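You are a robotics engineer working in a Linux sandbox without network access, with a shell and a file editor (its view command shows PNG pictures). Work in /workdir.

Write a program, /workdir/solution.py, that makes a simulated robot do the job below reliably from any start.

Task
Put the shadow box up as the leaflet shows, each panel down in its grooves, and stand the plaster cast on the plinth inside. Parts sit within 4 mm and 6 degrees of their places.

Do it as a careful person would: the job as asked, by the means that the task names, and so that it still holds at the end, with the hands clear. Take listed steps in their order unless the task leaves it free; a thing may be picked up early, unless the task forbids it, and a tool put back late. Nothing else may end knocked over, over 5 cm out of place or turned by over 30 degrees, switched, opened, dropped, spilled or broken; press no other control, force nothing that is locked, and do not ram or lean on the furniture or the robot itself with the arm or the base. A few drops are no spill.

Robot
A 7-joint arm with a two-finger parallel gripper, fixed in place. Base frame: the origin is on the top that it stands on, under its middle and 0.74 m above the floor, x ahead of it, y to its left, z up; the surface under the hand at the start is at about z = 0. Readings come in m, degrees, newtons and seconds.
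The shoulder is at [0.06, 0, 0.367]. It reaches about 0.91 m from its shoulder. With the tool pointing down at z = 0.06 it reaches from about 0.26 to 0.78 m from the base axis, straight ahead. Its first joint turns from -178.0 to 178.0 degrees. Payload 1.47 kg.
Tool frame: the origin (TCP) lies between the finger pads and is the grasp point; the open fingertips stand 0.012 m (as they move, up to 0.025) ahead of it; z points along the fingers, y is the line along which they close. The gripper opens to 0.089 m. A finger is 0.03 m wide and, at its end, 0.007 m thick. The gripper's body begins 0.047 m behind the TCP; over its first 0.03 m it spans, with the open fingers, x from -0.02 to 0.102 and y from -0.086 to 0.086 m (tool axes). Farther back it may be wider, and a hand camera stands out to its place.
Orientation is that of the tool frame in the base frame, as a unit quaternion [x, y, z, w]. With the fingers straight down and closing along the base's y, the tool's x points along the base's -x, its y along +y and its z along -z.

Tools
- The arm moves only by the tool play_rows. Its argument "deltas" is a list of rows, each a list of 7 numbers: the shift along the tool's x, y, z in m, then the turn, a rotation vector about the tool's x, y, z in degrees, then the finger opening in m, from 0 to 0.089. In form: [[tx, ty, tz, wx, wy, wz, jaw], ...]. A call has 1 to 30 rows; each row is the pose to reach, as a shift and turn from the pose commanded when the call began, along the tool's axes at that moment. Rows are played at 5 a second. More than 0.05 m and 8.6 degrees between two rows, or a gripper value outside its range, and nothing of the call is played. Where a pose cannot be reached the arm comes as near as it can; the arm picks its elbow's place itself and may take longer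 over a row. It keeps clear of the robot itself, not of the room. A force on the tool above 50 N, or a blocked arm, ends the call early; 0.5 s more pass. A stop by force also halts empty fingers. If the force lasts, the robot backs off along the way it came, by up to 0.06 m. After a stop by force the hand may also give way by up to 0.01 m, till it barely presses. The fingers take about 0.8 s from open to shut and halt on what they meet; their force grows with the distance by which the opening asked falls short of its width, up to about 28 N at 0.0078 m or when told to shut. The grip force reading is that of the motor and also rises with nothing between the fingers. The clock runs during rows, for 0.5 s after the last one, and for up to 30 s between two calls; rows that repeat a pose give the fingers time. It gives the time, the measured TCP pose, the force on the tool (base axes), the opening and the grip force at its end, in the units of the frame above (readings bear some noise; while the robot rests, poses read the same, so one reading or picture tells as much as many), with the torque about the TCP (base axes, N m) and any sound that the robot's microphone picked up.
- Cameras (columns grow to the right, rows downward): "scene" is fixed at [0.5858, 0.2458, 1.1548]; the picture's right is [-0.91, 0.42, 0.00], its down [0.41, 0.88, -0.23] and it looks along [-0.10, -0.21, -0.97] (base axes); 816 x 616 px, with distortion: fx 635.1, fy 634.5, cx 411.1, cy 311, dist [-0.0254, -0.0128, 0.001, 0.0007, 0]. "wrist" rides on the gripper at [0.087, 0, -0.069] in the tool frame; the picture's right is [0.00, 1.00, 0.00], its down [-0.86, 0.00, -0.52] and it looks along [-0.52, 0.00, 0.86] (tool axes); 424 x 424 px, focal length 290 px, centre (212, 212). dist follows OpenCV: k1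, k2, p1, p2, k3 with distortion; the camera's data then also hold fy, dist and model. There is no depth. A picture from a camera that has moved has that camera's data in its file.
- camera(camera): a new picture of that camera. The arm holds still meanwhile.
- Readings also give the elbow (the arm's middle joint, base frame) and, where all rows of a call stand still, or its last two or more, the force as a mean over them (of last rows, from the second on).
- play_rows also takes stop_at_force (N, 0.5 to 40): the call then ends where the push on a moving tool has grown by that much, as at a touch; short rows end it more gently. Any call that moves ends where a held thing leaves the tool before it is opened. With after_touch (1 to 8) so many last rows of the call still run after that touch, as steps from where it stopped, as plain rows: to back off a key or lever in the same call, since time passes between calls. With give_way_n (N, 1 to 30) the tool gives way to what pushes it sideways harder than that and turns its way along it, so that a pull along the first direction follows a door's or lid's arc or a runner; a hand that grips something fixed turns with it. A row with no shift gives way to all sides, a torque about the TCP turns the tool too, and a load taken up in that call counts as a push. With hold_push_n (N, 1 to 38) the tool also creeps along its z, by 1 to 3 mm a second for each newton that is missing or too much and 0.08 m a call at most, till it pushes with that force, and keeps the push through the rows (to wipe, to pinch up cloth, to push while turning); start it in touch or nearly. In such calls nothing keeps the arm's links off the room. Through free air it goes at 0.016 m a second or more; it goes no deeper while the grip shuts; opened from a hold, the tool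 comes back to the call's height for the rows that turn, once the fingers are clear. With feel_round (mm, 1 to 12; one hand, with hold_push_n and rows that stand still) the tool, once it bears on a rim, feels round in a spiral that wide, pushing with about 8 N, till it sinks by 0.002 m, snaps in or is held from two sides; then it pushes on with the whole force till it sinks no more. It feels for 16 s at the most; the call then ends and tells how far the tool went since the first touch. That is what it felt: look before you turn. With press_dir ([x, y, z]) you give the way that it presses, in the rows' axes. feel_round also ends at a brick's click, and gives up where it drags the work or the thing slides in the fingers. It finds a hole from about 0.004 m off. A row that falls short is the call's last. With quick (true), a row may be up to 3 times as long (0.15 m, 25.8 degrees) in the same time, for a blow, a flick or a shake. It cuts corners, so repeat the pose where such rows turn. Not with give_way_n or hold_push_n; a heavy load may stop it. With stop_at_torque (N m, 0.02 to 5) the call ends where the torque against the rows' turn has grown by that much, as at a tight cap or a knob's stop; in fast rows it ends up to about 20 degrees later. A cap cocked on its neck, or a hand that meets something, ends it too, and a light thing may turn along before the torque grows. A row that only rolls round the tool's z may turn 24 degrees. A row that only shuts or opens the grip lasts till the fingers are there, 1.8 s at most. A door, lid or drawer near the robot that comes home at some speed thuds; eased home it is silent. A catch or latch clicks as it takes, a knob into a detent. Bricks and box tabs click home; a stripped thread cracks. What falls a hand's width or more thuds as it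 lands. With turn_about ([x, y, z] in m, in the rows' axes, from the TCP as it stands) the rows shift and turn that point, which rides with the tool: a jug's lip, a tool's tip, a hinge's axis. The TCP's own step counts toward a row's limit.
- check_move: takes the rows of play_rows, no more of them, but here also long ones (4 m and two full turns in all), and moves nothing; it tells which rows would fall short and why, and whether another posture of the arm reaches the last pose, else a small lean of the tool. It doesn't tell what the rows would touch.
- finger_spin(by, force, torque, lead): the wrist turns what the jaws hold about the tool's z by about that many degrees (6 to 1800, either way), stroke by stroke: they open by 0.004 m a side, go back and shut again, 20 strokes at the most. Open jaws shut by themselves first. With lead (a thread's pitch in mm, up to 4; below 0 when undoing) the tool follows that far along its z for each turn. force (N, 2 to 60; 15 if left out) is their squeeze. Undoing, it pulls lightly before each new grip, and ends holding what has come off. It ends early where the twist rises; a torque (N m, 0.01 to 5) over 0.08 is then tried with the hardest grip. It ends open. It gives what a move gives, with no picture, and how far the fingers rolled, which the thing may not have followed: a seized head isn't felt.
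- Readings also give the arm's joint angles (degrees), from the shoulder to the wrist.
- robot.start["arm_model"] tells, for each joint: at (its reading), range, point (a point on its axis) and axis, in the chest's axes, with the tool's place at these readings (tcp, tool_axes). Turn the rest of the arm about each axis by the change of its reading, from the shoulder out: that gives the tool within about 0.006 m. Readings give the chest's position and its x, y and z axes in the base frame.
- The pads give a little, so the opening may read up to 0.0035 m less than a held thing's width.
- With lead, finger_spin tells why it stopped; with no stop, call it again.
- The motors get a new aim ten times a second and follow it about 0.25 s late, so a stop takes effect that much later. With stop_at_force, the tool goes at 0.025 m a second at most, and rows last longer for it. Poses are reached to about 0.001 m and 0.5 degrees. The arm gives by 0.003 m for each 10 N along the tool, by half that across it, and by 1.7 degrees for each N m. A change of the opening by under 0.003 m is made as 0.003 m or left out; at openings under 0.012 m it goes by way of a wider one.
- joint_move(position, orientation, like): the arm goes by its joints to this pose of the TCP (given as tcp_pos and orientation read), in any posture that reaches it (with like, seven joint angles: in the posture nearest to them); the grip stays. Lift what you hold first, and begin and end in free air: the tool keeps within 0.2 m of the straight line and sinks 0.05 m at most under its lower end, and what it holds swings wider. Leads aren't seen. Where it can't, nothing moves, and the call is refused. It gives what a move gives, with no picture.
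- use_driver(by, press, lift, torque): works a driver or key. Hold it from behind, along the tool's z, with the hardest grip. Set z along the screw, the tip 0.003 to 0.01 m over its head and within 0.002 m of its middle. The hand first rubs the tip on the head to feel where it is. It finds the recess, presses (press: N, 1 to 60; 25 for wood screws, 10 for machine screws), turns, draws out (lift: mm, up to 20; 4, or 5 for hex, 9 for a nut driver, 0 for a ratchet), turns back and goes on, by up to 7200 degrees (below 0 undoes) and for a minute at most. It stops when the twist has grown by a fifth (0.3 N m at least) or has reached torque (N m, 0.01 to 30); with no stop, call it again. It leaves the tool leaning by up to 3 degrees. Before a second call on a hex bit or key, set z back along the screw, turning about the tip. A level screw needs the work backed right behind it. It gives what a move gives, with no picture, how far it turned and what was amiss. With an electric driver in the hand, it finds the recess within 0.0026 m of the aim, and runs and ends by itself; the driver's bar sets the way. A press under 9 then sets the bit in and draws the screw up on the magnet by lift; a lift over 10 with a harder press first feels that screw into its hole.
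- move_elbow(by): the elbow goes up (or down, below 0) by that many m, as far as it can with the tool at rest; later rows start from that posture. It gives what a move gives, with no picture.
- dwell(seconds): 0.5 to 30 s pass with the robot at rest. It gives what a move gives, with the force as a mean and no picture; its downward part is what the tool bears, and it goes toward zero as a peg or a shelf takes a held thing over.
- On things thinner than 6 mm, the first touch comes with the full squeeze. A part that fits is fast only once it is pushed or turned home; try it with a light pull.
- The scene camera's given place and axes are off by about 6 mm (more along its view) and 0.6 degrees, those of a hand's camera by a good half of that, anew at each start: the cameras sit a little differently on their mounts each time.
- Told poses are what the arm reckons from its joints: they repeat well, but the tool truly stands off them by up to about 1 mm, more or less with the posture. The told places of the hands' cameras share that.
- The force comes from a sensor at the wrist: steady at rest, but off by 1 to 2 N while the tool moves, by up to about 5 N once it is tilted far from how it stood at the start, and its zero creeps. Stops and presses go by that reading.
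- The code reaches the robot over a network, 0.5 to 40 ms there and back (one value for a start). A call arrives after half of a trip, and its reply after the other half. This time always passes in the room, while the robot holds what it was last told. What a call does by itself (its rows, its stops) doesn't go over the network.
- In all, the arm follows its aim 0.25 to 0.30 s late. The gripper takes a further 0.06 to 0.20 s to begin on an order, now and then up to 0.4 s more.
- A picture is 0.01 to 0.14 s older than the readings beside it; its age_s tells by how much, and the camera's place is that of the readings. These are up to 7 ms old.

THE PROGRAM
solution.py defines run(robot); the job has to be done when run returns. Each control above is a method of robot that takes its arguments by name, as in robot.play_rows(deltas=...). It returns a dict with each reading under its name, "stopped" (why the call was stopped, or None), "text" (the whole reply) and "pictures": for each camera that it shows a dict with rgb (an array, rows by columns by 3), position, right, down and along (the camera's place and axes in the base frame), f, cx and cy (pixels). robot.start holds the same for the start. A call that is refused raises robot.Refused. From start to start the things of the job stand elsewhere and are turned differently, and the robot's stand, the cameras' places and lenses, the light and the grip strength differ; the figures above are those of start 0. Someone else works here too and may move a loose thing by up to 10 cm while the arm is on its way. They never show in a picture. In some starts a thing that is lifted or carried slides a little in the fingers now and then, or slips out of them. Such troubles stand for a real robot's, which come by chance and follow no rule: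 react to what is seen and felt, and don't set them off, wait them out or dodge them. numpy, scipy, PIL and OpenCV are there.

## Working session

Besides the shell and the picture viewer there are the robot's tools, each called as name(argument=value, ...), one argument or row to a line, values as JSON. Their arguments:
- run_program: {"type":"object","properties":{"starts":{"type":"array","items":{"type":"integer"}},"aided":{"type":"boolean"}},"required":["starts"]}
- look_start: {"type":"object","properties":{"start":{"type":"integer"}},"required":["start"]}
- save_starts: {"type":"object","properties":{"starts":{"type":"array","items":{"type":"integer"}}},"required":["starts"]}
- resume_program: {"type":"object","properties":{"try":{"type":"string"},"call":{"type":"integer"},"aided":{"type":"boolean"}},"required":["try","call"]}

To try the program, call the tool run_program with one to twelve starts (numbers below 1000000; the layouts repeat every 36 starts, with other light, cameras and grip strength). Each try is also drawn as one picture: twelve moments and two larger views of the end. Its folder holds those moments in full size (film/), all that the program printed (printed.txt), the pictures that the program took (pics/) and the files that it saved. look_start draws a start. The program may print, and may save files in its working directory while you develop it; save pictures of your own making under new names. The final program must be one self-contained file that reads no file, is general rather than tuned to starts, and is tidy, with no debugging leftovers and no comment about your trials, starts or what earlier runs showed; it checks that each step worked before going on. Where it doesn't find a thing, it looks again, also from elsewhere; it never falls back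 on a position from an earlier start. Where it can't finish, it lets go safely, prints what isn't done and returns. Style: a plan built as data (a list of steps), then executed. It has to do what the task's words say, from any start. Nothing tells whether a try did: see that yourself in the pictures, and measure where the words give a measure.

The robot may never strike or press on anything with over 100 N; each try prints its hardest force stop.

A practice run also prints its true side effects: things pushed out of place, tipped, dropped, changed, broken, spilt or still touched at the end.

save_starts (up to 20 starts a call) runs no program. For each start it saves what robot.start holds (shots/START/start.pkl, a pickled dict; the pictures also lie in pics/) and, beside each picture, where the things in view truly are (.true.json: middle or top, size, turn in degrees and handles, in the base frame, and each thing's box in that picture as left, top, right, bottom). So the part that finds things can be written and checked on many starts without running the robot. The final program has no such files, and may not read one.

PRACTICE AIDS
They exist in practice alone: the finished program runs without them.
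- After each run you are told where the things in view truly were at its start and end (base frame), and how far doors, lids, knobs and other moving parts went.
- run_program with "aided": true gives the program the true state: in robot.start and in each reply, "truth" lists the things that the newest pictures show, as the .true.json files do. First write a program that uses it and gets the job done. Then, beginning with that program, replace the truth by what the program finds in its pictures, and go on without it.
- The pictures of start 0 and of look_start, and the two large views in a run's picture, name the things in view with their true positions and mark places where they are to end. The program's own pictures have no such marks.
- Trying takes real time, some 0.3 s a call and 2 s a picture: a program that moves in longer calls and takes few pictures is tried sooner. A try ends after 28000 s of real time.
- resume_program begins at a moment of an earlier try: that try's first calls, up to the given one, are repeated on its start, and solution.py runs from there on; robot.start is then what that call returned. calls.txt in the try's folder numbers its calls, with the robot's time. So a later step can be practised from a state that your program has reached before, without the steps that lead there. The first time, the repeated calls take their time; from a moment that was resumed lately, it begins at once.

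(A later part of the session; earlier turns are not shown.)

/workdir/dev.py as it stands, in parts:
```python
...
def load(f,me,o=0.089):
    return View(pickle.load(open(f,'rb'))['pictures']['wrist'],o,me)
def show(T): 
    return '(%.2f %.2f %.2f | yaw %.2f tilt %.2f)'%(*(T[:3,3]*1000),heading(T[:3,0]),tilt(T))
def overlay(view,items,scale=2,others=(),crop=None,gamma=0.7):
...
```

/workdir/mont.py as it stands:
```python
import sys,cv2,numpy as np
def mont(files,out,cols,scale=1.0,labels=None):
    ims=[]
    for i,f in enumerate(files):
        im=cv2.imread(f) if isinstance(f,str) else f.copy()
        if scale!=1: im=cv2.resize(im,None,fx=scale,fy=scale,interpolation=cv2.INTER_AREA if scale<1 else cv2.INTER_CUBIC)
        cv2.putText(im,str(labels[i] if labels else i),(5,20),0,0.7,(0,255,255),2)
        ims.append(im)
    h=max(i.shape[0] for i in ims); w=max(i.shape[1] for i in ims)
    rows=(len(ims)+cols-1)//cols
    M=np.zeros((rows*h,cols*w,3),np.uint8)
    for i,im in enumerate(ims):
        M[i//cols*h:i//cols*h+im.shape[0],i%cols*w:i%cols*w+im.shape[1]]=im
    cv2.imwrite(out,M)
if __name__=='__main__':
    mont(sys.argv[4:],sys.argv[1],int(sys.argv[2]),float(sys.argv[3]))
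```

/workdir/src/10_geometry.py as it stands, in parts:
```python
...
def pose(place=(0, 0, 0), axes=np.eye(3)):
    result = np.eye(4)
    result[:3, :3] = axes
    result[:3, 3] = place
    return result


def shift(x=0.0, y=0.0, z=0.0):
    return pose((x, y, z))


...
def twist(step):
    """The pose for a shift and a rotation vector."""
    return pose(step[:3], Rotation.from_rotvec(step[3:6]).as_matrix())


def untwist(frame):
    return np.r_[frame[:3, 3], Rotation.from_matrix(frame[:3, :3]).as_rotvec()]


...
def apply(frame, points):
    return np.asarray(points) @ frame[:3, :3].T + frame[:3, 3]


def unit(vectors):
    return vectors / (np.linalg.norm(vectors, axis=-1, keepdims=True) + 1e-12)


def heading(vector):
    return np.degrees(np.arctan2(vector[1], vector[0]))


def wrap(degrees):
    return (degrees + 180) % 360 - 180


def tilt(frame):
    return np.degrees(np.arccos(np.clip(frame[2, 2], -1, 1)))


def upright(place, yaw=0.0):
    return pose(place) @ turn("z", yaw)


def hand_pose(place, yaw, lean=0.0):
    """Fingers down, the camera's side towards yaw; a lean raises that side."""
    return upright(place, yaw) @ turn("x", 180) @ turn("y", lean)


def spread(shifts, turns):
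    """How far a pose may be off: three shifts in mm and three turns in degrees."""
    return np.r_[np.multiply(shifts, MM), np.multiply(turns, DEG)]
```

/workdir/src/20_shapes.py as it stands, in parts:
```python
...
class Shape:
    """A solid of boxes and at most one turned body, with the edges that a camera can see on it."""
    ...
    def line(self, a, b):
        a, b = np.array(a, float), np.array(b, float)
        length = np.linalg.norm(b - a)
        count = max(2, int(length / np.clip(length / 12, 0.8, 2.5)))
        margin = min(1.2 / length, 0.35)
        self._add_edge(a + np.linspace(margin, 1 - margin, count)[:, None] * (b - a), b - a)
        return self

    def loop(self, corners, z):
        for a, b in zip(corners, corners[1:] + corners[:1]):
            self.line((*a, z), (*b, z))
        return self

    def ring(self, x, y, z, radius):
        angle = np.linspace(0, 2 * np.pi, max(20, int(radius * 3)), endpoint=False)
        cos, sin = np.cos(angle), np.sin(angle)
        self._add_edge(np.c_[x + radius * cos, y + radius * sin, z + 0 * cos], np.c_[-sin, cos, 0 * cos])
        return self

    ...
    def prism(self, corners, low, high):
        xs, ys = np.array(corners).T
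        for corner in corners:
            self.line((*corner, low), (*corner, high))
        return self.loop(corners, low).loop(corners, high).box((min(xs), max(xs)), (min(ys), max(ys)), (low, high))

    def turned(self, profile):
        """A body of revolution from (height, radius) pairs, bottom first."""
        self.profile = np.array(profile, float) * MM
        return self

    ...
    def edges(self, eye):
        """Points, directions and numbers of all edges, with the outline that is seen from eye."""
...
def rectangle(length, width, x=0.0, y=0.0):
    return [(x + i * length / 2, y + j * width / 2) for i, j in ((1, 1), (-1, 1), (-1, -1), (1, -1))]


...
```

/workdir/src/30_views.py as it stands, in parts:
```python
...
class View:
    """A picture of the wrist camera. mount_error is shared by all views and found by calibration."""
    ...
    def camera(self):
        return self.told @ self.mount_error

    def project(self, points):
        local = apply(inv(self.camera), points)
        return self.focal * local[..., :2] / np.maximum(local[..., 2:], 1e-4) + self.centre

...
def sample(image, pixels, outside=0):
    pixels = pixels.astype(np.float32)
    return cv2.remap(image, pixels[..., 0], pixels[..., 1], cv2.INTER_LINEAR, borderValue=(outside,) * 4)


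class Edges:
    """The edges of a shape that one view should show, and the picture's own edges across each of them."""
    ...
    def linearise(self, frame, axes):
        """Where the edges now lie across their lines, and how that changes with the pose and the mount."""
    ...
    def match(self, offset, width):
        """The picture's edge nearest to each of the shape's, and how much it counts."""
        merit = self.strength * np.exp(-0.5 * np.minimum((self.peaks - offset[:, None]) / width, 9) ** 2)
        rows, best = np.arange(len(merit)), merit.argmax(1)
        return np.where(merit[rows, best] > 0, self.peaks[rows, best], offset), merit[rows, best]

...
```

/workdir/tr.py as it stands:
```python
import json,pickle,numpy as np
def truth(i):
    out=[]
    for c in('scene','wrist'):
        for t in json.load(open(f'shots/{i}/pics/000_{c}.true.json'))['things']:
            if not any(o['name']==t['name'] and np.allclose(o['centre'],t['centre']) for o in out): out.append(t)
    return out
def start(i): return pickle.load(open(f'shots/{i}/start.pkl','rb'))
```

View /workdir/tmp/m1.png

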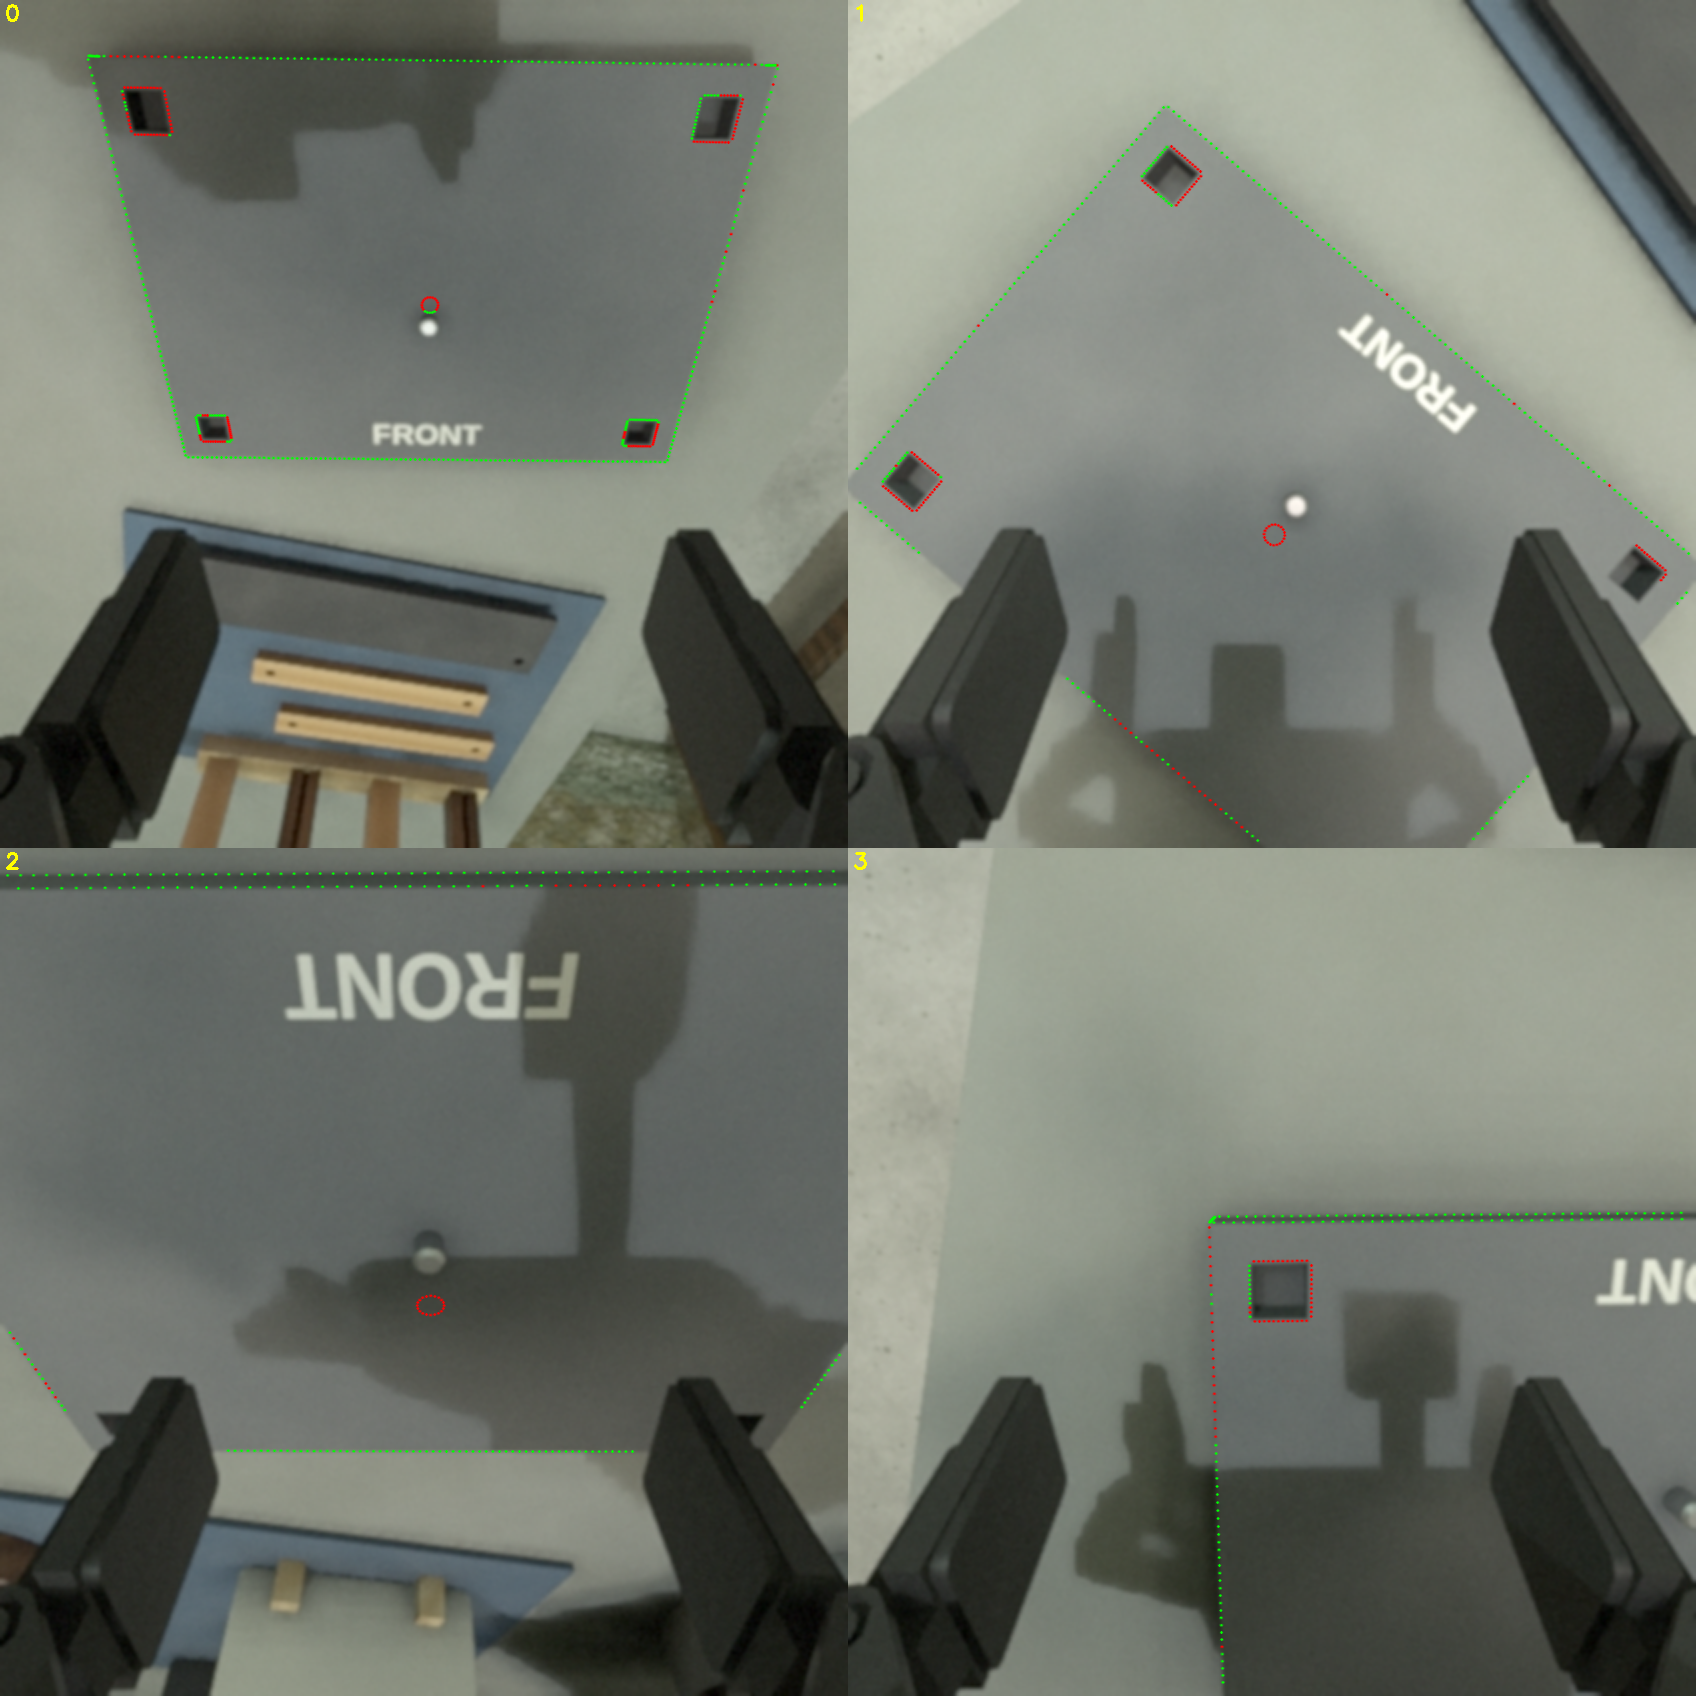

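```bash
cd /workdir && cat >> dev.py <<'E'
def fit_dims(make,x0,views,T,leeway,others=(),widths=(2.5,1.5,1,0.7,0.6),sig=3.0):
    """make(x)->shape ; Gauss-Newton on dims (mm) and pose"""
    x=np.array(x0,float)
    for w in widths:
      for it in range(3):
        rows=[];ys=[];ws=[]
        sh=make(x); alts=[make(x+0.002*np.eye(len(x))[k]) for k in range(len(x))]
        for v in views:
            e=Edges(v,sh,T,others,max(4,round(3*w)))
            if not len(e.local): continue
            eye=apply(inv(T),v.camera[:3,3]); P=sh.edges(eye)[0]
            off,J=e.linearise(T,T); pk,m=e.match(off,w)
            cols=[]
            for a in alts:
                Q=a.edges(eye)[0]; idx=cKDTree(Q).query(e.local)[1]; d=(Q[idx]-e.local)/0.002
                d[np.linalg.norm(d,axis=1)>0.003]=0
                cols.append((J[:,:3]*d).sum(1))
            rows.append(np.c_[J[:,:6],np.array(cols).T]); ys.append(pk-off); ws.append(m*e.weights/0.5)
        A=np.concatenate(rows);y=np.concatenate(ys);W=np.concatenate(ws)
        H=A.T@(A*W[:,None])+np.diag(np.r_[leeway,np.full(len(x),sig)]**-2.)
        s=np.linalg.solve(H,A.T@(W*y)); T=T@twist(s); x=x+s[6:]
    return x,T,np.sqrt(np.diag(np.linalg.inv(H)))[6:]
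E
cat > t1.py <<'E'
from dev import *
me=np.load('tmp/me0.npy')
def floor(d):
    L,W,sock,sx,sy,h,pin,py,ph=d
    s=Shape().prism(rectangle(L,W),-h,0).ring(0,py,ph,pin)
    for x in(-sx,sx):
        for y in(-sy,sy): s.loop(rectangle(sock,sock,x,y),0)
    return s
V=[load(f'runs/006_start0/k{k}.pkl',me) for k in range(9)]+[load(f'runs/005_start0/f{k}.pkl',me) for k in range(3)]
F=upright((0.411,0.067,0.0165),59.3)
d=[256.1,180.1,14.7,110,72,16.1,3.9,-13,10.5]
for k in range(2):
    d,F,e=fit_dims(floor,d,V,F,spread((3,3,3),(.1,.1,1))); print(d,e,show(F))
    r=fit(V,floor(d),F,spread((3,3,3),(.1,.1,1)),mount_leeway=spread((3,3,3),(.4,.4,.4)),wide=False); F=r.pose; print(show(F),r.share,untwist(me)/spread((1,1,1),(1,1,1)))
np.save('tmp/me0.npy',me)
def post(d,corner):
    w,g,gd,L,pr,ph=d; h=w/2; g=g/2
    c=[(h,h),(-h,h),(-h,-h),(-g,-h),(-g,gd-h),(g,gd-h),(g,-h),(h,-h)]
    if corner: c+=[(h,-g),(h-gd,-g),(h-gd,g),(h,g)]
    return Shape().prism(c,-L,0).ring(0,0,ph,pr).box((-pr,pr),(-pr,pr),(0,ph))
V=[load(f'runs/005_start0/p{k}.pkl',me) for k in range(5)]
its=[]
for c,xy in((1,(.797,-.126)),(0,(.752,-.173)),(1,(.707,-.219)),(0,(.661,-.265))):
    d=[24.1,5.5,6,150.1,2.5,20]
    r=fit(V,post(d,c),upright((*xy,.171),136),spread((2,2,2),(.3,.3,1))); print(show(r.pose),r.share)
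    d,T,e=fit_dims(lambda d:post(d,c),d,V,r.pose,spread((3,3,3),(1,1,1)),widths=(1.5,1,.7)); print(d,e,show(T)); its.append((post(d,c),T))
def plate(d,ys=0):
    L,W,h,hx,hy,r=d
    return Shape().prism(rectangle(L,W),-h,0).ring(hx,hy,0,r).ring(-hx,hy,0,r)
V2=V+[load(f'runs/005_start0/{k}.pkl',me) for k in ('r0','r1','p5')]
for d,T in(([168.1,24.1,10.1,72,0,3.3],upright((.7,-.138,.016),46)),([168.1,24.1,10.1,72,0,3.3],upright((.643,-.115,.016),46)),([244.1,56.1,6.1,110,16,3.3],upright((.575,-.076,.02),-134))):
    r=fit(V2,plate(d),T,spread((2,2,2),(.3,.3,1)),its[:4]); print(show(r.pose),r.share)
    d,T,e=fit_dims(plate,d,V2,r.pose,spread((3,3,3),(1,1,1)),its[:4],widths=(1.5,1,.7)); print(d,e,show(T)); its.append((plate(d),T))
ims=[overlay(V[i],its,others=its) for i in (1,4)]
def plinth(d):
    R,h,r,dep=d
    return Shape().turned([(-h,R),(0,R)]).ring(0,0,0,R).ring(0,0,-h,R).ring(0,0,0,r)
V=[load(f'runs/005_start0/{k}.pkl',me) for k in ('c0','b1')]
d=[29.1,22,16.1,3]
r=fit(V,plinth(d),upright((.35,.37,.028)),spread((2,2,2),(.3,.3,.01))); print(show(r.pose),r.share)
d,T,e=fit_dims(plinth,d,V,r.pose,spread((3,3,3),(1,1,.01)),widths=(1.5,1,.7)); print(d,e,show(T))
ims.append(overlay(V[0],[(plinth(d),T)],4,crop=(106,106,318,318)))
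v=load('runs/005_start0/c1.pkl',me); c=np.array([.2215,.4975,0]); e=unit(np.cross(c-v.camera[:3,3],UP))
X,Z=np.meshgrid((np.arange(848)-424)/7000,(800-np.arange(848))/7000)
im=sample(v.image,v.project(c+X[...,None]*e+Z[...,None]*UP))[...,::-1].clip(0,255).astype(np.uint8).copy()
for k in range(0,12): cv2.line(im,(0,800-70*k),(848,800-70*k),(0,200,200),1)
for k in range(-5,6): cv2.line(im,(424+70*k,0),(424+70*k,848),(0,200,200),1)
ims.append(im); print(v.camera[:3,3])
mont(ims,'tmp/m1.png',2)
E
python3 t1.py
```

```text
[255.94 179.82  14.38 109.94  71.93  16.94   3.16 -11.84   8.85] [0.06 0.04 0.06 0.04 0.04 0.27 0.08 0.11 0.29] (410.81 66.88 17.04 | yaw 59.31 tilt 0.14)
(410.77 66.85 17.18 | yaw 59.33 tilt 0.13) 0.7419070069131561 [-0.79 -0.42 -1.31 -0.32 -0.32 -0.13]
[255.89 179.81  14.41 109.91  71.92  17.06   3.16 -11.85   8.93] [0.06 0.04 0.05 0.04 0.04 0.27 0.08 0.11 0.29] (410.77 66.85 17.21 | yaw 59.33 tilt 0.13)
(410.77 66.85 17.22 | yaw 59.33 tilt 0.13) 0.7421210366723617 [-0.76 -0.41 -1.31 -0.32 -0.32 -0.13]
(797.36 -124.67 169.40 | yaw 136.48 tilt 0.38) 0.5904217026721219
[ 23.41   4.94   5.55 150.42   2.    20.34] [0.04 0.09 0.19 0.45 0.11 0.22] (797.12 -124.85 169.58 | yaw 135.21 tilt 0.26)
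(751.70 -171.27 169.84 | yaw 136.15 tilt 0.14) 0.704758907498002
[ 23.81   4.91   5.91 149.47   2.01  20.27] [0.05 0.22 0.21 0.55 0.09 0.21] (751.64 -171.37 169.89 | yaw 136.01 tilt 0.05)
(706.41 -217.96 169.47 | yaw 136.15 tilt 0.29) 0.6118760071151835
[ 23.46   5.14   5.88 148.83   2.02  20.37] [0.06 0.07 0.12 0.48 0.08 0.2 ] (706.31 -217.91 169.67 | yaw 135.52 tilt 0.20)
(660.91 -264.58 169.78 | yaw 135.76 tilt 0.09) 0.6186983166555519
[ 23.59   4.94   5.7  148.81   1.86  20.13] [0.04 0.09 0.21 0.4  0.11 0.23] (660.98 -264.56 169.83 | yaw 135.56 tilt 0.26)
(699.63 -137.33 14.91 | yaw 46.35 tilt 0.24) 0.7665130488515671
[168.37  24.23   9.63  72.09  -0.02   3.22] [0.13 0.06 0.1  0.1  0.1  0.07] (699.70 -137.38 14.57 | yaw 46.37 tilt 0.83)
(642.72 -113.89 14.87 | yaw 45.74 tilt 0.26) 0.7308730683576969
[168.45  24.92   9.09  72.2   -0.15   3.12] [0.15 0.06 0.1  0.14 0.14 0.1 ] (642.54 -113.76 14.36 | yaw 45.79 tilt 1.38)
(573.88 -75.10 18.38 | yaw -134.25 tilt 0.19) 0.6454354400902041
[244.28  55.85   5.62 110.25  16.01   3.26] [0.14 0.07 0.07 0.16 0.17 0.12] (573.89 -75.10 18.28 | yaw -134.26 tilt 0.10)
(347.73 370.70 27.74 | yaw -0.00 tilt 0.65) 0.43251277470085264
[28.58 20.4  16.48  3.  ] [0.07 0.38 0.07 3.  ] (348.16 370.66 27.36 | yaw -0.01 tilt 0.86)
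[0.35 0.37 0.13]
```

View /workdir/tmp/m1.png

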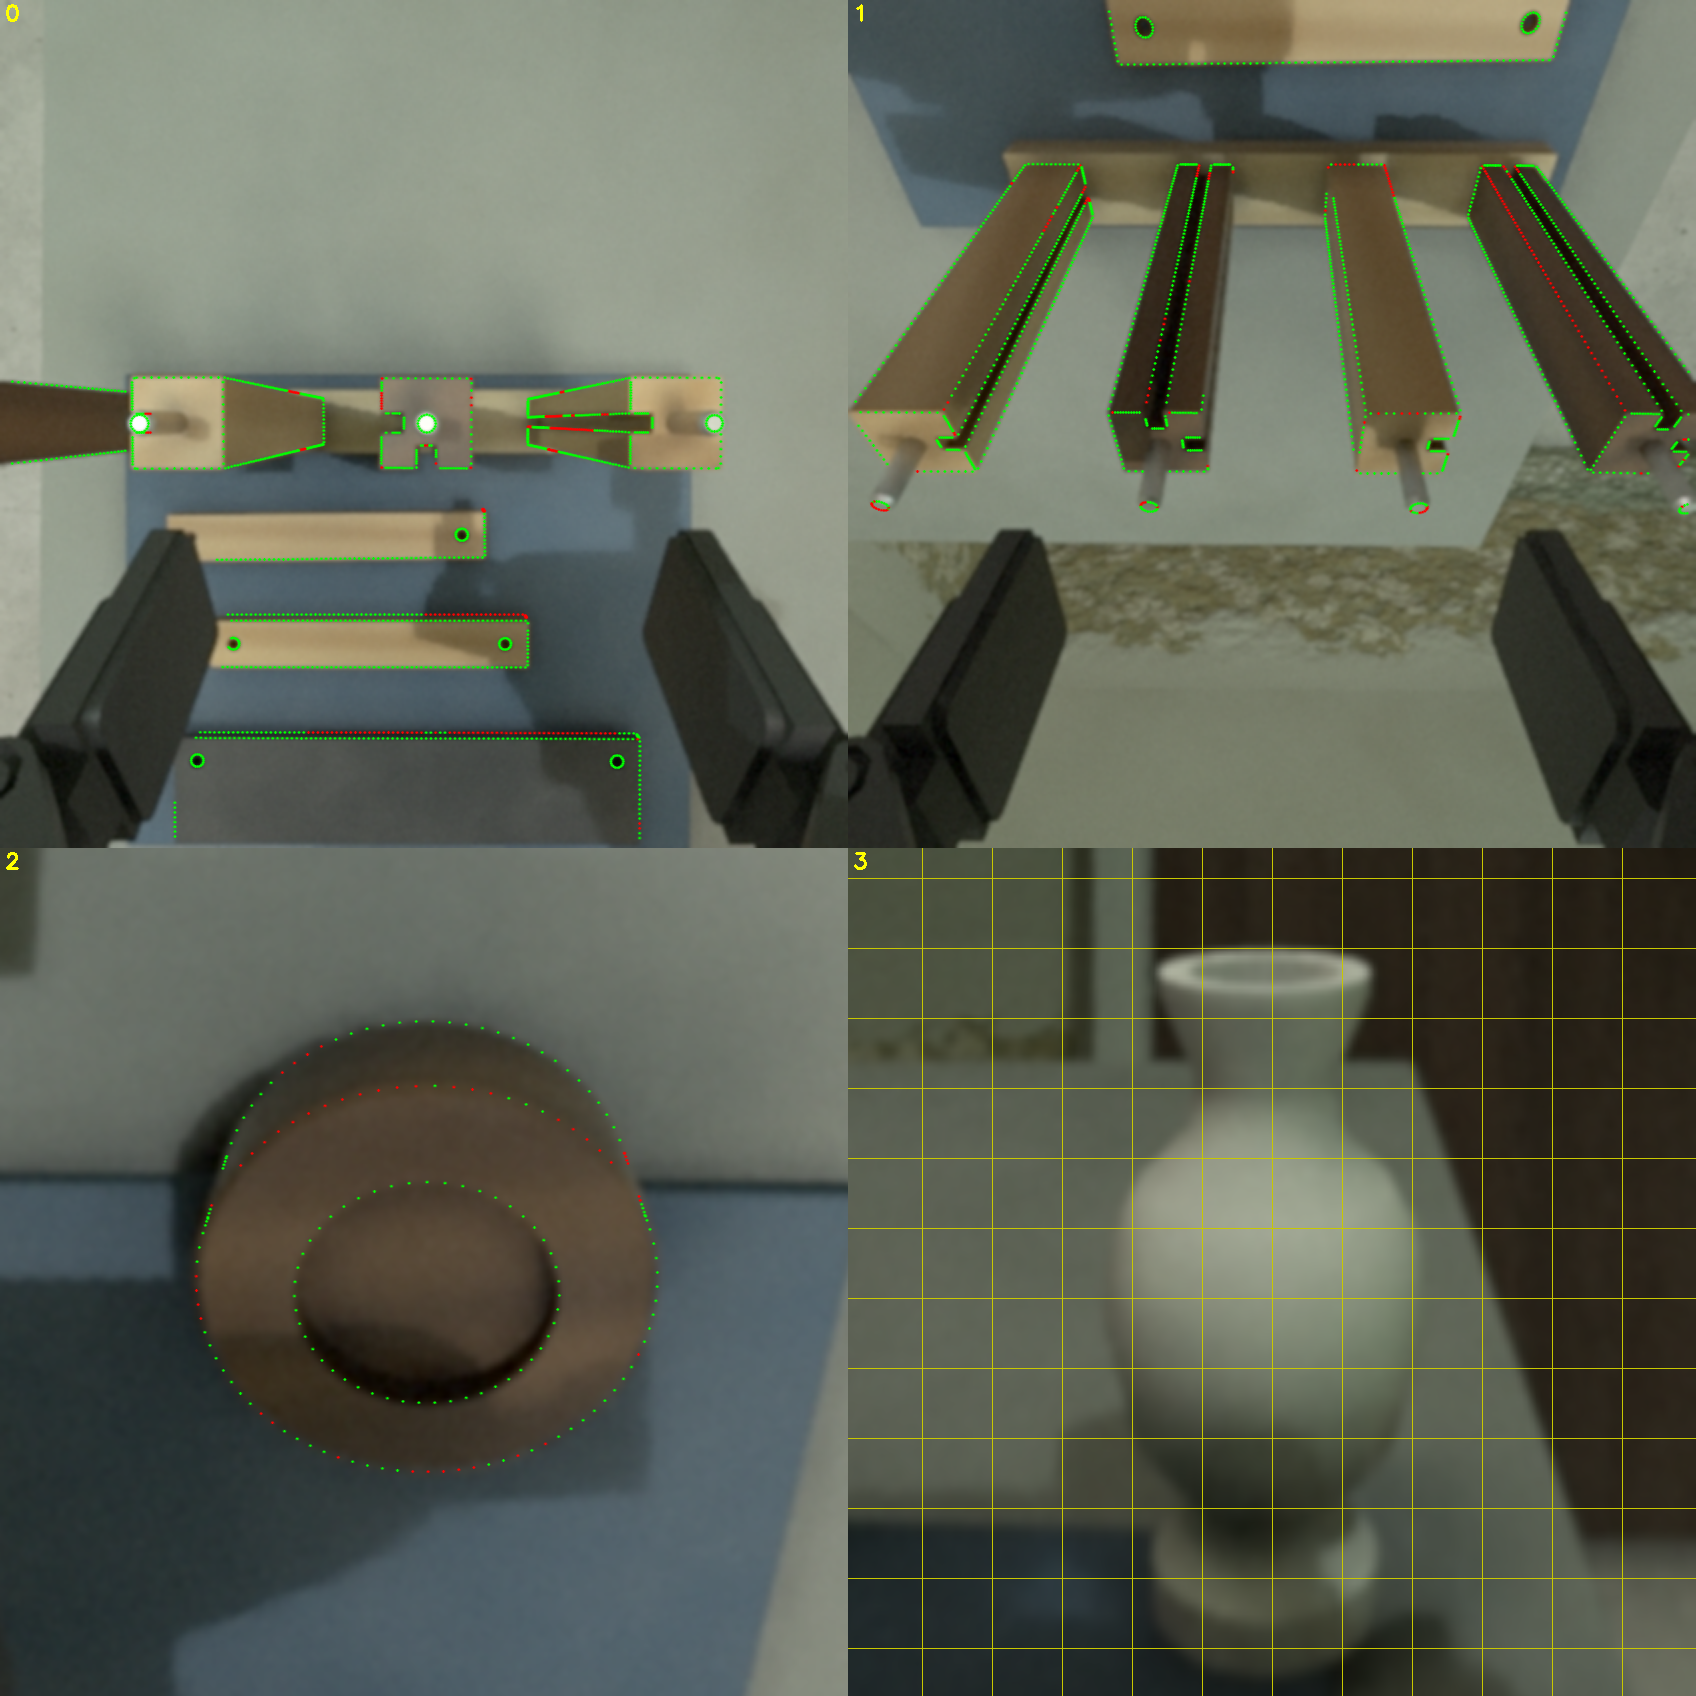

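```bash
cd /workdir && cat > src/25_kit.py <<'E'
# ---------------------------------------------------------------- the kit

SOCKET_X, SOCKET_Y = 110, 72
FLOOR_TOP = 18 * MM
POST_LENGTH, TENON, PIN = 150, 14, 20
PANEL_HEIGHT = 149
PIVOT_Y = -12


def floor_shape():
    """Origin in the middle of the top face; the front is towards -y."""
    shape = Shape().prism(rectangle(256, 180), -18, 0).ring(0, PIVOT_Y, 9, 3.1)
    for x, y in rectangle(2 * SOCKET_X, 2 * SOCKET_Y):
        shape.loop(rectangle(14.5, 14.5, x, y), 0)
    return shape


def post_shape(corner):
    """Origin at the foot of the pin; one groove faces -y and a corner post's second one +x."""
    outline = [(12, 12), (-12, 12), (-12, -12), (-2.5, -12), (-2.5, -6), (2.5, -6), (2.5, -12), (12, -12)]
    if corner:
        outline += [(12, -2.5), (6, -2.5), (6, 2.5), (12, 2.5)]
    shape = Shape().prism(outline, -POST_LENGTH, 0).ring(0, 0, PIN, 2.0)
    return shape.box((-2, 2), (-2, 2), (0, PIN)).box((-7, 7), (-7, 7), (-POST_LENGTH - TENON, -POST_LENGTH))


def panel_shape(length):
    """Origin in the middle of the top edge."""
    return Shape().prism(rectangle(length, 4), -PANEL_HEIGHT, 0)


def plate_shape(length, width, thickness, hole_x, hole_y):
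    """Origin in the middle of the top face."""
    return Shape().prism(rectangle(length, width), -thickness, 0).ring(hole_x, hole_y, 0, 3.2).ring(-hole_x, hole_y, 0, 3.2)


def plinth_shape():
    """Origin in the middle of the top."""
    return Shape().turned([(-22, 29), (0, 29)]).ring(0, 0, 0, 29).ring(0, 0, -22, 29).ring(0, 0, 0, 16.6)


def cast_shape():
    """Origin in the middle of the mouth."""
    profile = [(0, 16), (7, 16), (10, 11.5), (14, 10), (24, 18.5), (36, 22), (48, 22.8), (60, 19.5), (70, 11),
               (76, 10), (82, 11.5), (89, 15), (91, 15)]
    shape = Shape().turned([(z - 91, radius) for z, radius in profile])
    return shape.ring(0, 0, 0, 15).ring(0, 0, 0, 11).ring(0, 0, -91, 16)


E
cat > src/40_arm.py <<'E'
# ---------------------------------------------------------------- the arm

class Trouble(Exception):
    """A step didn't work out."""


class Kinematics:
    """Picks postures with the elbow up and the joints clear of their limits."""

    def __init__(self, start):
        model = start["arm_model"]
        chest = pose(start["chest position"], np.transpose(start["chest axes"]))
        self.at = np.radians(model["at"])
        self.limits = np.radians(model["range"]) + np.radians([7, -7])
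        self.points = apply(chest, model["point"])
        self.axes = unit(np.array(model["axis"]) @ chest[:3, :3].T)
        self.tool = chest @ pose(model["tcp"], Rotation.from_matrix(np.transpose(model["tool_axes"])).as_matrix())

    def forward(self, joints):
        """The tool's pose and its change with each joint."""
        turns = Rotation.from_rotvec(self.axes * (joints - self.at)[:, None]).as_matrix()
        frame, points, axes = np.eye(4), [], []
        for point, axis, rotation in zip(self.points, self.axes, turns):
            points.append(apply(frame, point))
            axes.append(frame[:3, :3] @ axis)
            frame = frame @ pose(point - rotation @ point, rotation)
        frame = frame @ self.tool
        return frame, np.c_[np.cross(axes, frame[:3, 3] - np.array(points)), axes].T

    def descend(self, target, joints):
        scale = np.array([1, 1, 1, 0.3, 0.3, 0.3])
        for _ in range(40):
            frame, slopes = self.forward(joints)
            miss = scale * np.r_[target[:3, 3] - frame[:3, 3], untwist(target @ inv(frame))[3:]]
            if np.linalg.norm(miss) < 0.2 * MM:
                return joints
            slopes = slopes * scale[:, None]
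            for _ in range(2):
                step = slopes.T @ np.linalg.solve(slopes @ slopes.T + 3e-4 * np.eye(6), miss)
                slopes[:, (joints + step < self.limits[:, 0]) & (joints <= self.limits[:, 0])] = 0
                slopes[:, (joints + step > self.limits[:, 1]) & (joints >= self.limits[:, 1])] = 0
            joints = np.clip(joints + step * min(1, 0.5 / (abs(step).max() + 1e-9)), *self.limits.T)
        return None

    @staticmethod
    def strain(joints):
        """Grows with a swung elbow, a stretched or folded arm and a wrist near its limits."""
        j = np.degrees(joints)
        return (abs(j[2]) / 60 + abs(j[4]) / 120 + max(0, 48 - j[3]) / 12 + max(0, j[3] - 160) / 5
                + max(0, abs(j[6]) - 150) / 20 + max(0, -20 - j[5]) / 20)

    def posture(self, target):
        """Joint angles for this pose of the tool, or None."""
        wrist = target[:3, 3] - 0.25 * target[:3, 2] - self.points[0]
        azimuth = heading(wrist)
        roll = wrap(azimuth + 90 - heading(target[:3, 1] * -1) - 0)
        found = []
        for swing in (0, 35, -35):
            last = np.clip(roll, -160, 160) if swing == 0 or abs(roll) < 120 else 150 * np.sign(swing)
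            joints = self.descend(target, np.radians([azimuth - swing, 10, swing, 115, 0, 55, last]))
            if joints is not None:
                found.append(joints)
                if self.strain(joints) < 1:
                    break
        return min(found, key=self.strain, default=None)


class Arm:
    """Moves the robot and keeps its latest readings."""

    def __init__(self, robot):
        self.robot = robot
        self.state = robot.start
        self.kinematics = Kinematics(robot.start)
        self.jaw = min(robot.start["opening"], 0.089)
        self.mount_error = np.eye(4)
        self.bias = np.zeros(3)

    @property
    def tool(self):
        """The tool's pose, reckoned like the places of the camera."""
        return pose(self.state["tcp_pos"] + self.bias, Rotation.from_quat(self.state["orientation"]).as_matrix())

    @property
    def opening(self):
        return self.state["opening"]

    def look(self):
        view = View(self.robot.camera(camera="wrist")["pictures"]["wrist"], self.opening, self.mount_error)
        self.bias = view.tool[:3, 3] - self.state["tcp_pos"]
        return view

    def rest(self, seconds=0.5):
        """Waits, and gives the mean force meanwhile."""
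        self.state = self.robot.dwell(seconds=seconds)
        return np.array(self.state.get("mean force", self.state["force"]))

    def swing(self, target):
        """Goes to a pose by the joints, through free air."""
        joints = self.kinematics.posture(target)
        if joints is None:
            raise Trouble("a pose is out of reach")
        try:
            self.state = self.robot.joint_move(position=(target[:3, 3] - self.bias).tolist(),
                                               orientation=Rotation.from_matrix(target[:3, :3]).as_quat().tolist(),
                                               like=np.degrees(joints).tolist())
        except self.robot.Refused as refusal:
            raise Trouble(f"a move was refused ({refusal})") from None
        return self.state["stopped"]

    def play(self, steps, **options):
        self.state = self.robot.play_rows(deltas=[[*map(float, step[:3]), *np.degrees(step[3:]).tolist(), float(self.jaw)]
                                                  for step in steps], **options)
        return self.state["stopped"]

    def glide(self, target, speed=0.15, start=None, **options):
        """Goes straight to a pose; gives the reason if it was stopped."""
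        step = untwist(inv(self.tool if start is None else start) @ target)
        rows = int(max(np.linalg.norm(step[:3]) / min(speed / 5, 0.045), np.linalg.norm(step[3:]) / (7 * DEG))) + 1
        if rows > 30:
            middle = (self.tool if start is None else start) @ twist(step / 2)
            return self.glide(middle, speed, start, **options) or self.glide(target, speed, **options)
        return self.play(step * np.linspace(0, 1, rows + 1)[1:, None], **options)

    def set_jaw(self, opening):
        self.jaw = float(np.clip(opening, 0, 0.089))
        self.play(np.zeros((2, 6)))


E
python3 - <<'E'
import re
s=open('/workdir/src/40_arm.py').read()
s=s.replace("roll = wrap(azimuth + 90 - heading(target[:3, 1] * -1) - 0)","roll = wrap(azimuth - heading(target[:3, 1]) - 90)")
open('/workdir/src/40_arm.py','w').write(s)
E
cat > t2.py <<'E'
from dev import *
from tr import start
import time
for s in (0,3,23):
  K=Kinematics(start(s))
  for p,y,l in (((.412,.066,.2),10,0),((.412,.066,.2),150,0),((.412,.066,.2),-170,0),((.412,.066,.2),-178,0),((.412,.066,.12),10,31),((.797,-.126,.155),-44,0),((.797,-.126,.155),-44,20),((.459,-.667,.155),-98,30),((.315,-.022,.137),0,0),((.315,-.022,.137),180,0),((.3,-.1,.15),160,30),((.153,.264,.05),90,0)):
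    t=time.time();q=K.posture(hand_pose(p,y,l)); print(p,y,l,None if q is None else (np.degrees(q).round(0),round(K.strain(q),1)),round(time.time()-t,3))
  break
print(hand_pose((0,0,0),10,31), Rotation.from_matrix(hand_pose((0,0,0),10,31)[:3,:3]).as_quat())
E
python3 t2.py
```

```text
(0.412, 0.066, 0.2) 10 0 (array([ 11.,  -9.,  -0., 150.,  -0.,  39.,   1.]), np.float64(0.0)) 0.003
(0.412, 0.066, 0.2) 150 0 (array([  11.,   -9.,   -0.,  150.,   -0.,   39., -139.]), np.float64(0.0)) 0.002
(0.412, 0.066, 0.2) -170 0 (array([  58.,  -13.,  -48.,  150.,  -15.,   40., -168.]), np.float64(1.8)) 0.008
(0.412, 0.066, 0.2) -178 0 (array([  28.,   -9.,  -18.,  150.,   -4.,   39., -168.]), np.float64(1.2)) 0.006
(0.412, 0.066, 0.12) 10 31 (array([  9.,  13.,   3., 172.,   2., -36.,  -1.]), np.float64(3.2)) 0.007
(0.797, -0.126, 0.155) -44 0 None 0.049
(0.797, -0.126, 0.155) -44 20 (array([ -4.,  57.,  -5.,  65., -12.,  43.,  45.]), np.float64(0.2)) 0.002
(0.459, -0.667, 0.155) -98 30 (array([-50.,  62., -10.,  60., -20.,  39.,  59.]), np.float64(0.3)) 0.003
(0.315, -0.022, 0.137) 0 0 (array([ -5., -17.,  -0., 172.,  -0.,  25.,  -5.]), np.float64(2.4)) 0.005
(0.315, -0.022, 0.137) 180 0 (array([-35., -19.,  37., 171.,  26.,  27., 157.]), np.float64(3.4)) 0.006
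(0.3, -0.1, 0.15) 160 30 (array([ 48.,  13., -69., 144.,  11.,  62., 168.]), np.float64(2.2)) 0.006
(0.153, 0.264, 0.05) 90 0 (array([ 87.,  15.,  -7., 163.,  39.,   3., -48.]), np.float64(1.0)) 0.005
[[ 0.84  0.17  0.51  0.  ]
 [ 0.15 -0.98  0.09  0.  ]
 [ 0.52  0.   -0.86  0.  ]
 [ 0.    0.    0.    1.  ]] [ 0.96  0.08  0.27 -0.02]
```

```bash
cd /workdir && cat > exphead.py <<'E'
import pickle
np.set_printoptions(precision=2,suppress=True,linewidth=160)
U=spread((1,1,1),(1,1,1))
def show(T): 
    return '(%.2f %.2f %.2f | yaw %.2f tilt %.2f)'%(*(T[:3,3]*1000),heading(T[:3,0]),tilt(T))
LOG=[]
def look(arm,name):
    p=arm.robot.camera(camera="wrist")["pictures"]["wrist"]
    v=View(p,arm.opening,arm.mount_error); arm.bias=v.tool[:3,3]-arm.state['tcp_pos']
    pickle.dump(dict(pictures=dict(wrist=p),opening=arm.opening,me=arm.mount_error.copy()),open(name+'.pkl','wb'))
    return v
def truth(robot,name,k=0):
    T=[t for t in robot.start['truth'] if t['name']==name][k]; return np.array(T['centre']),T['yaw']
def calibrate(arm,F):
    V=[];az=heading(F[:3,3])
    for k,(yaw,lean,h) in enumerate(((120,0,.22),(0,0,.22),(-120,0,.22),(0,25,.24))):
        arm.swing(hand_pose((*F[:2,3],h),az+yaw,lean)); V.append(look(arm,f'cal{k}'))
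    r=fit(V,floor_shape(),F,spread((3,3,.3),(.03,.03,1)),mount_leeway=spread((3,3,3),(.4,.4,.4)),widths=(6,4,2.5,1.5,.9,.6),wide=False)
    print('cal',show(r.pose),r.share,untwist(arm.mount_error)/U); return r.pose
E
cat > exp1.py <<'E'
def run(robot):
    arm=Arm(robot)
    c,y=truth(robot,'stage floor'); F=calibrate(arm,upright((*c[:2],.018),y))
    c,y=truth(robot,'corner post',1); P=upright((*c[:2],.171),y); sh=post_shape(True)
    G=hand_pose((0,0,-.015),180,0)
    arm.swing(shift(z=.15)@P@G); arm.set_jaw(.045); arm.glide(shift(z=.06)@P@G)
    v=look(arm,'a0'); r=fit([v],sh,P,spread((2,2,1),(.3,.3,1))); print('post',show(r.pose),r.share); P=r.pose
    print(arm.glide(P@G,.06,start=v.tool), untwist(inv(P@G)@arm.tool)/U)
    arm.set_jaw(0); print(arm.state['text'][:230].replace('\n','; '))
    print(arm.glide(shift(z=.03)@arm.tool,.04),arm.state['force']); arm.glide(shift(z=.2)@arm.tool); print(arm.rest(),arm.opening,arm.state['gripper_force'])
    H=inv(G)
    goal=F@shift(-.11,.072,.150)
    arm.swing(shift(z=.22)@goal@G); arm.glide(shift(z=.03)@goal@G)
    v=look(arm,'a1'); r=fit([v],sh,v.tool@H,spread((3,.5,3),(.3,2,.3)),axes=v.tool); H=inv(v.tool)@r.pose; print('inhand',untwist(H@G)/U,r.share,r.error/U)
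    r=fit([v],floor_shape(),F,spread((2,2,.5),(.05,.05,.5)),[(sh,v.tool@H)]); F=r.pose; print('floor',show(F),r.share)
    goal=F@shift(-.11,.072,.150)
    tip=lambda T:(apply(inv(goal)@T@H,(0,0,-.164))-(0,0,-.164))*1000
    for k in range(4):
        arm.glide(shift(z=.018)@goal@inv(H),.04); print('move',tip(arm.tool),untwist(inv(goal)@arm.tool@H)[3:]/DEG); arm.rest(); print('  rest',tip(arm.tool)); v=look(arm,'a2'); print('  cam ',tip(v.tool),untwist(inv(goal)@v.tool@H)[3:]/DEG)
    for dx,dy in ((0,0),(.5,0),(1,0),(1.5,0),(2,0),(3,0),(-.5,0),(-1,0),(-1.5,0),(-2,0),(0,1),(0,-1),(0,2),(0,-2)):
        g=goal@shift(dx*MM,dy*MM)
        for k in range(2): arm.glide(shift(z=.018)@g@inv(H),.04)
        t0=tip(arm.tool)
        s=arm.glide(shift(z=-.003)@g@inv(H),.015,stop_at_force=6); f=arm.rest()
        print((dx,dy),t0,'->',tip(arm.tool),s,f,arm.state['wrist_torque'])
        arm.glide(shift(z=.018)@g@inv(H),.04)
    v=look(arm,'a3'); r=fit([v],sh,v.tool@H,spread((3,.5,3),(.3,2,.3)),axes=v.tool); H=inv(v.tool)@r.pose; print('inhand',untwist(H@G)/U,r.share)
    r=fit([v],floor_shape(),F,spread((2,2,.5),(.05,.05,.5)),[(sh,v.tool@H)]); F=r.pose; print('floor',show(F),r.share)
    goal=F@shift(-.11,.072,.150)
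    g=goal@shift(2*MM,1.5*MM)
    arm.glide(shift(z=.018)@g@inv(H),.04); s=arm.glide(shift(z=-.003)@g@inv(H),.015,stop_at_force=4); print(s,tip(arm.tool))
    arm.play(np.zeros((3,6)),hold_push_n=8,feel_round=4); print(arm.state['text'],tip(arm.tool))
    arm.set_jaw(.045); arm.glide(shift(z=.07)@arm.tool); v=look(arm,'a4')
    r=fit([v],sh,goal,spread((1,1,1),(.5,.5,1))); print('post',untwist(inv(goal)@r.pose)/U,r.share)
    r=fit([v],floor_shape(),F,spread((2,2,.5),(.05,.05,.5)),[(sh,goal)]); F=r.pose; print('floor',show(F),r.share)
E
cat src/*.py exphead.py exp1.py > solution.py
```

```text
(no output)
```

run_program(
  starts=[0],
  aided=true,
)

```text
start 0: the program ran to its end; ended at 138 s after 109 calls; force stops 0; side effects: none; picture: runs/007_start0/film.png
truly, at the start (base frame, m): stage floor middle [0.412, 0.066, 0.014], turned 59.0 degrees; corner post middle [0.797, -0.126, 0.099], turned 136.0 degrees; corner post middle [0.707, -0.219, 0.099], turned 136.0 degrees; end post middle [0.752, -0.173, 0.099], turned 136.0 degrees; end post middle [0.661, -0.265, 0.099], turned 136.0 degrees; back panel middle [0.104, 0.353, 0.083], turned -137.0 degrees; side panel middle [0.166, 0.287, 0.083], turned -137.0 degrees; side panel middle [0.227, 0.221, 0.083], turned -137.0 degrees; tie rail middle [0.7, -0.138, 0.011], turned 46.0 degrees; tie rail middle [0.643, -0.115, 0.011], turned -134.0 degrees; roof shade middle [0.575, -0.076, 0.017], turned -134.0 degrees; turning plinth middle [0.35, 0.37, 0.017], turned 143.0 degrees; plaster cast middle [0.222, 0.497, 0.052], turned 5.0 degrees; leaflet middle [0.289, -0.328, 0.133], turned 134.0 degrees; parts board middle [0.639, -0.139, 0.011], turned 136.0 degrees
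truly, at the end (base frame, m): stage floor middle [0.412, 0.066, 0.014], turned 59.0 degrees; corner post middle [0.797, -0.126, 0.099], turned 136.0 degrees; corner post middle [0.294, 0.009, 0.096], turned 60.0 degrees; end post middle [0.752, -0.173, 0.099], turned 136.0 degrees; end post middle [0.661, -0.265, 0.099], turned 136.0 degrees; back panel middle [0.104, 0.353, 0.083], turned -137.0 degrees; side panel middle [0.166, 0.287, 0.083], turned -137.0 degrees; side panel middle [0.227, 0.221, 0.083], turned -137.0 degrees; tie rail middle [0.7, -0.138, 0.011], turned 46.0 degrees; tie rail middle [0.643, -0.115, 0.011], turned -134.0 degrees; roof shade middle [0.575, -0.076, 0.017], turned -134.0 degrees; turning plinth middle [0.35, 0.37, 0.017], turned 143.0 degrees; plaster cast middle [0.222, 0.497, 0.052], turned 5.0 degrees; leaflet middle [0.289, -0.328, 0.133], turned 134.0 degrees; parts board middle [0.193, 0.316, 0.014], turned 133.0 degrees; parts board middle [0.639, -0.139, 0.011], turned 136.0 degrees
ies on the row's line, as far along as the tool got [0.66 0.   0.19] [-0.08, 0.07, 0.01]
(-1.5, 0) [-1.11  0.05 18.16] -> [-0.95  0.08 13.26] stopped in row 4: the force on the tool changed by as much as was asked; the commanded pose now lies on the row's line, as far along as the tool got [-0.11  0.02  0.41] [0.0, 0.04, -0.01]
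(-2, 0) [-1.92 -0.03 18.26] -> [-0.74 -0.26 13.16] stopped in row 4: the force on the tool changed by as much as was asked; the commanded pose now lies on the row's line, as far along as the tool got [ 0.18 -0.46  0.39] [0.05, 0.09, 0.0]
(0, 1) [ 0.51  0.37 18.96] -> [-0.44  0.5  13.05] stopped in row 4: the force on the tool changed by as much as was asked; the commanded pose now lies on the row's line, as far along as the tool got [ 0.04 -0.11  0.42] [0.02, 0.11, 0.0]
(0, -1) [ 0.04 -0.3  17.26] -> [ 0.19 -1.15 13.26] stopped in row 4: the force on the tool changed by as much as was asked; the commanded pose now lies on the row's line, as far along as the tool got [ 0.15 -0.15  0.57] [0.04, 0.08, 0.0]
(0, 2) [-1.11  1.84 18.25] -> [ 0.07  2.03 13.15] stopped in row 4: the force on the tool changed by as much as was asked; the commanded pose now lies on the row's line, as far along as the tool got [ 0.31 -0.39  0.58] [-0.04, 0.07, 0.0]
(0, -2) [-0.59 -2.71 17.76] -> [-0.29 -1.84 13.06] stopped in row 4: the force on the tool changed by as much as was asked; the commanded pose now lies on the row's line, as far along as the tool got [-0.12  0.04  0.71] [0.0, 0.06, 0.0]
inhand [-1.25  0.07 -0.97 -0.35  1.61 -0.2 ] 0.8530243350973034
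floor (410.85 67.26 17.68 | yaw 59.40 tilt 0.05) 0.8628627385999916
stopped in row 7: the force on the tool changed by as much as was asked; the commanded pose now lies on the row's line, as far along as the tool got [ 2.72  0.55 -0.25]
time_s: 135.5
tcp_pos: [0.2945, 0.0102, 0.1497]
orientation: [-0.498, 0.867, 0.006, 0.015]
force: [-0.5, 1.7, 7.3]
mean force: [-0.36, 0.2, 7.5]
wrist_torque: [0.3, 0.15, 0.01]
opening: 0.0241
gripper_force: 28.5
joint angles: [0.2, -26.8, 2.4, 176.7, 5.3, 28.9, 118.0]
elbow: [-0.0251, 0.0018, 0.6519]
joints allow a turn about the tool's z of: [70.0, -340.0]
the tool went since the first touch: [0.0007, -0.0005, -0.0016]
chest position: [-0.0001, 0.0001, 0.3669]
chest axes: [[1.0, 0.0, 0.0], [0.0, 1.0, 0.0], [0.0, 0.0, 1.0]] [ 2.84 -0.13 -1.84]
post [ 1.37  0.15 -0.88 -0.    0.16  0.41] 0.8176113352573025
floor (410.84 67.29 17.71 | yaw 59.37 tilt 0.05) 0.8771466886117513
```

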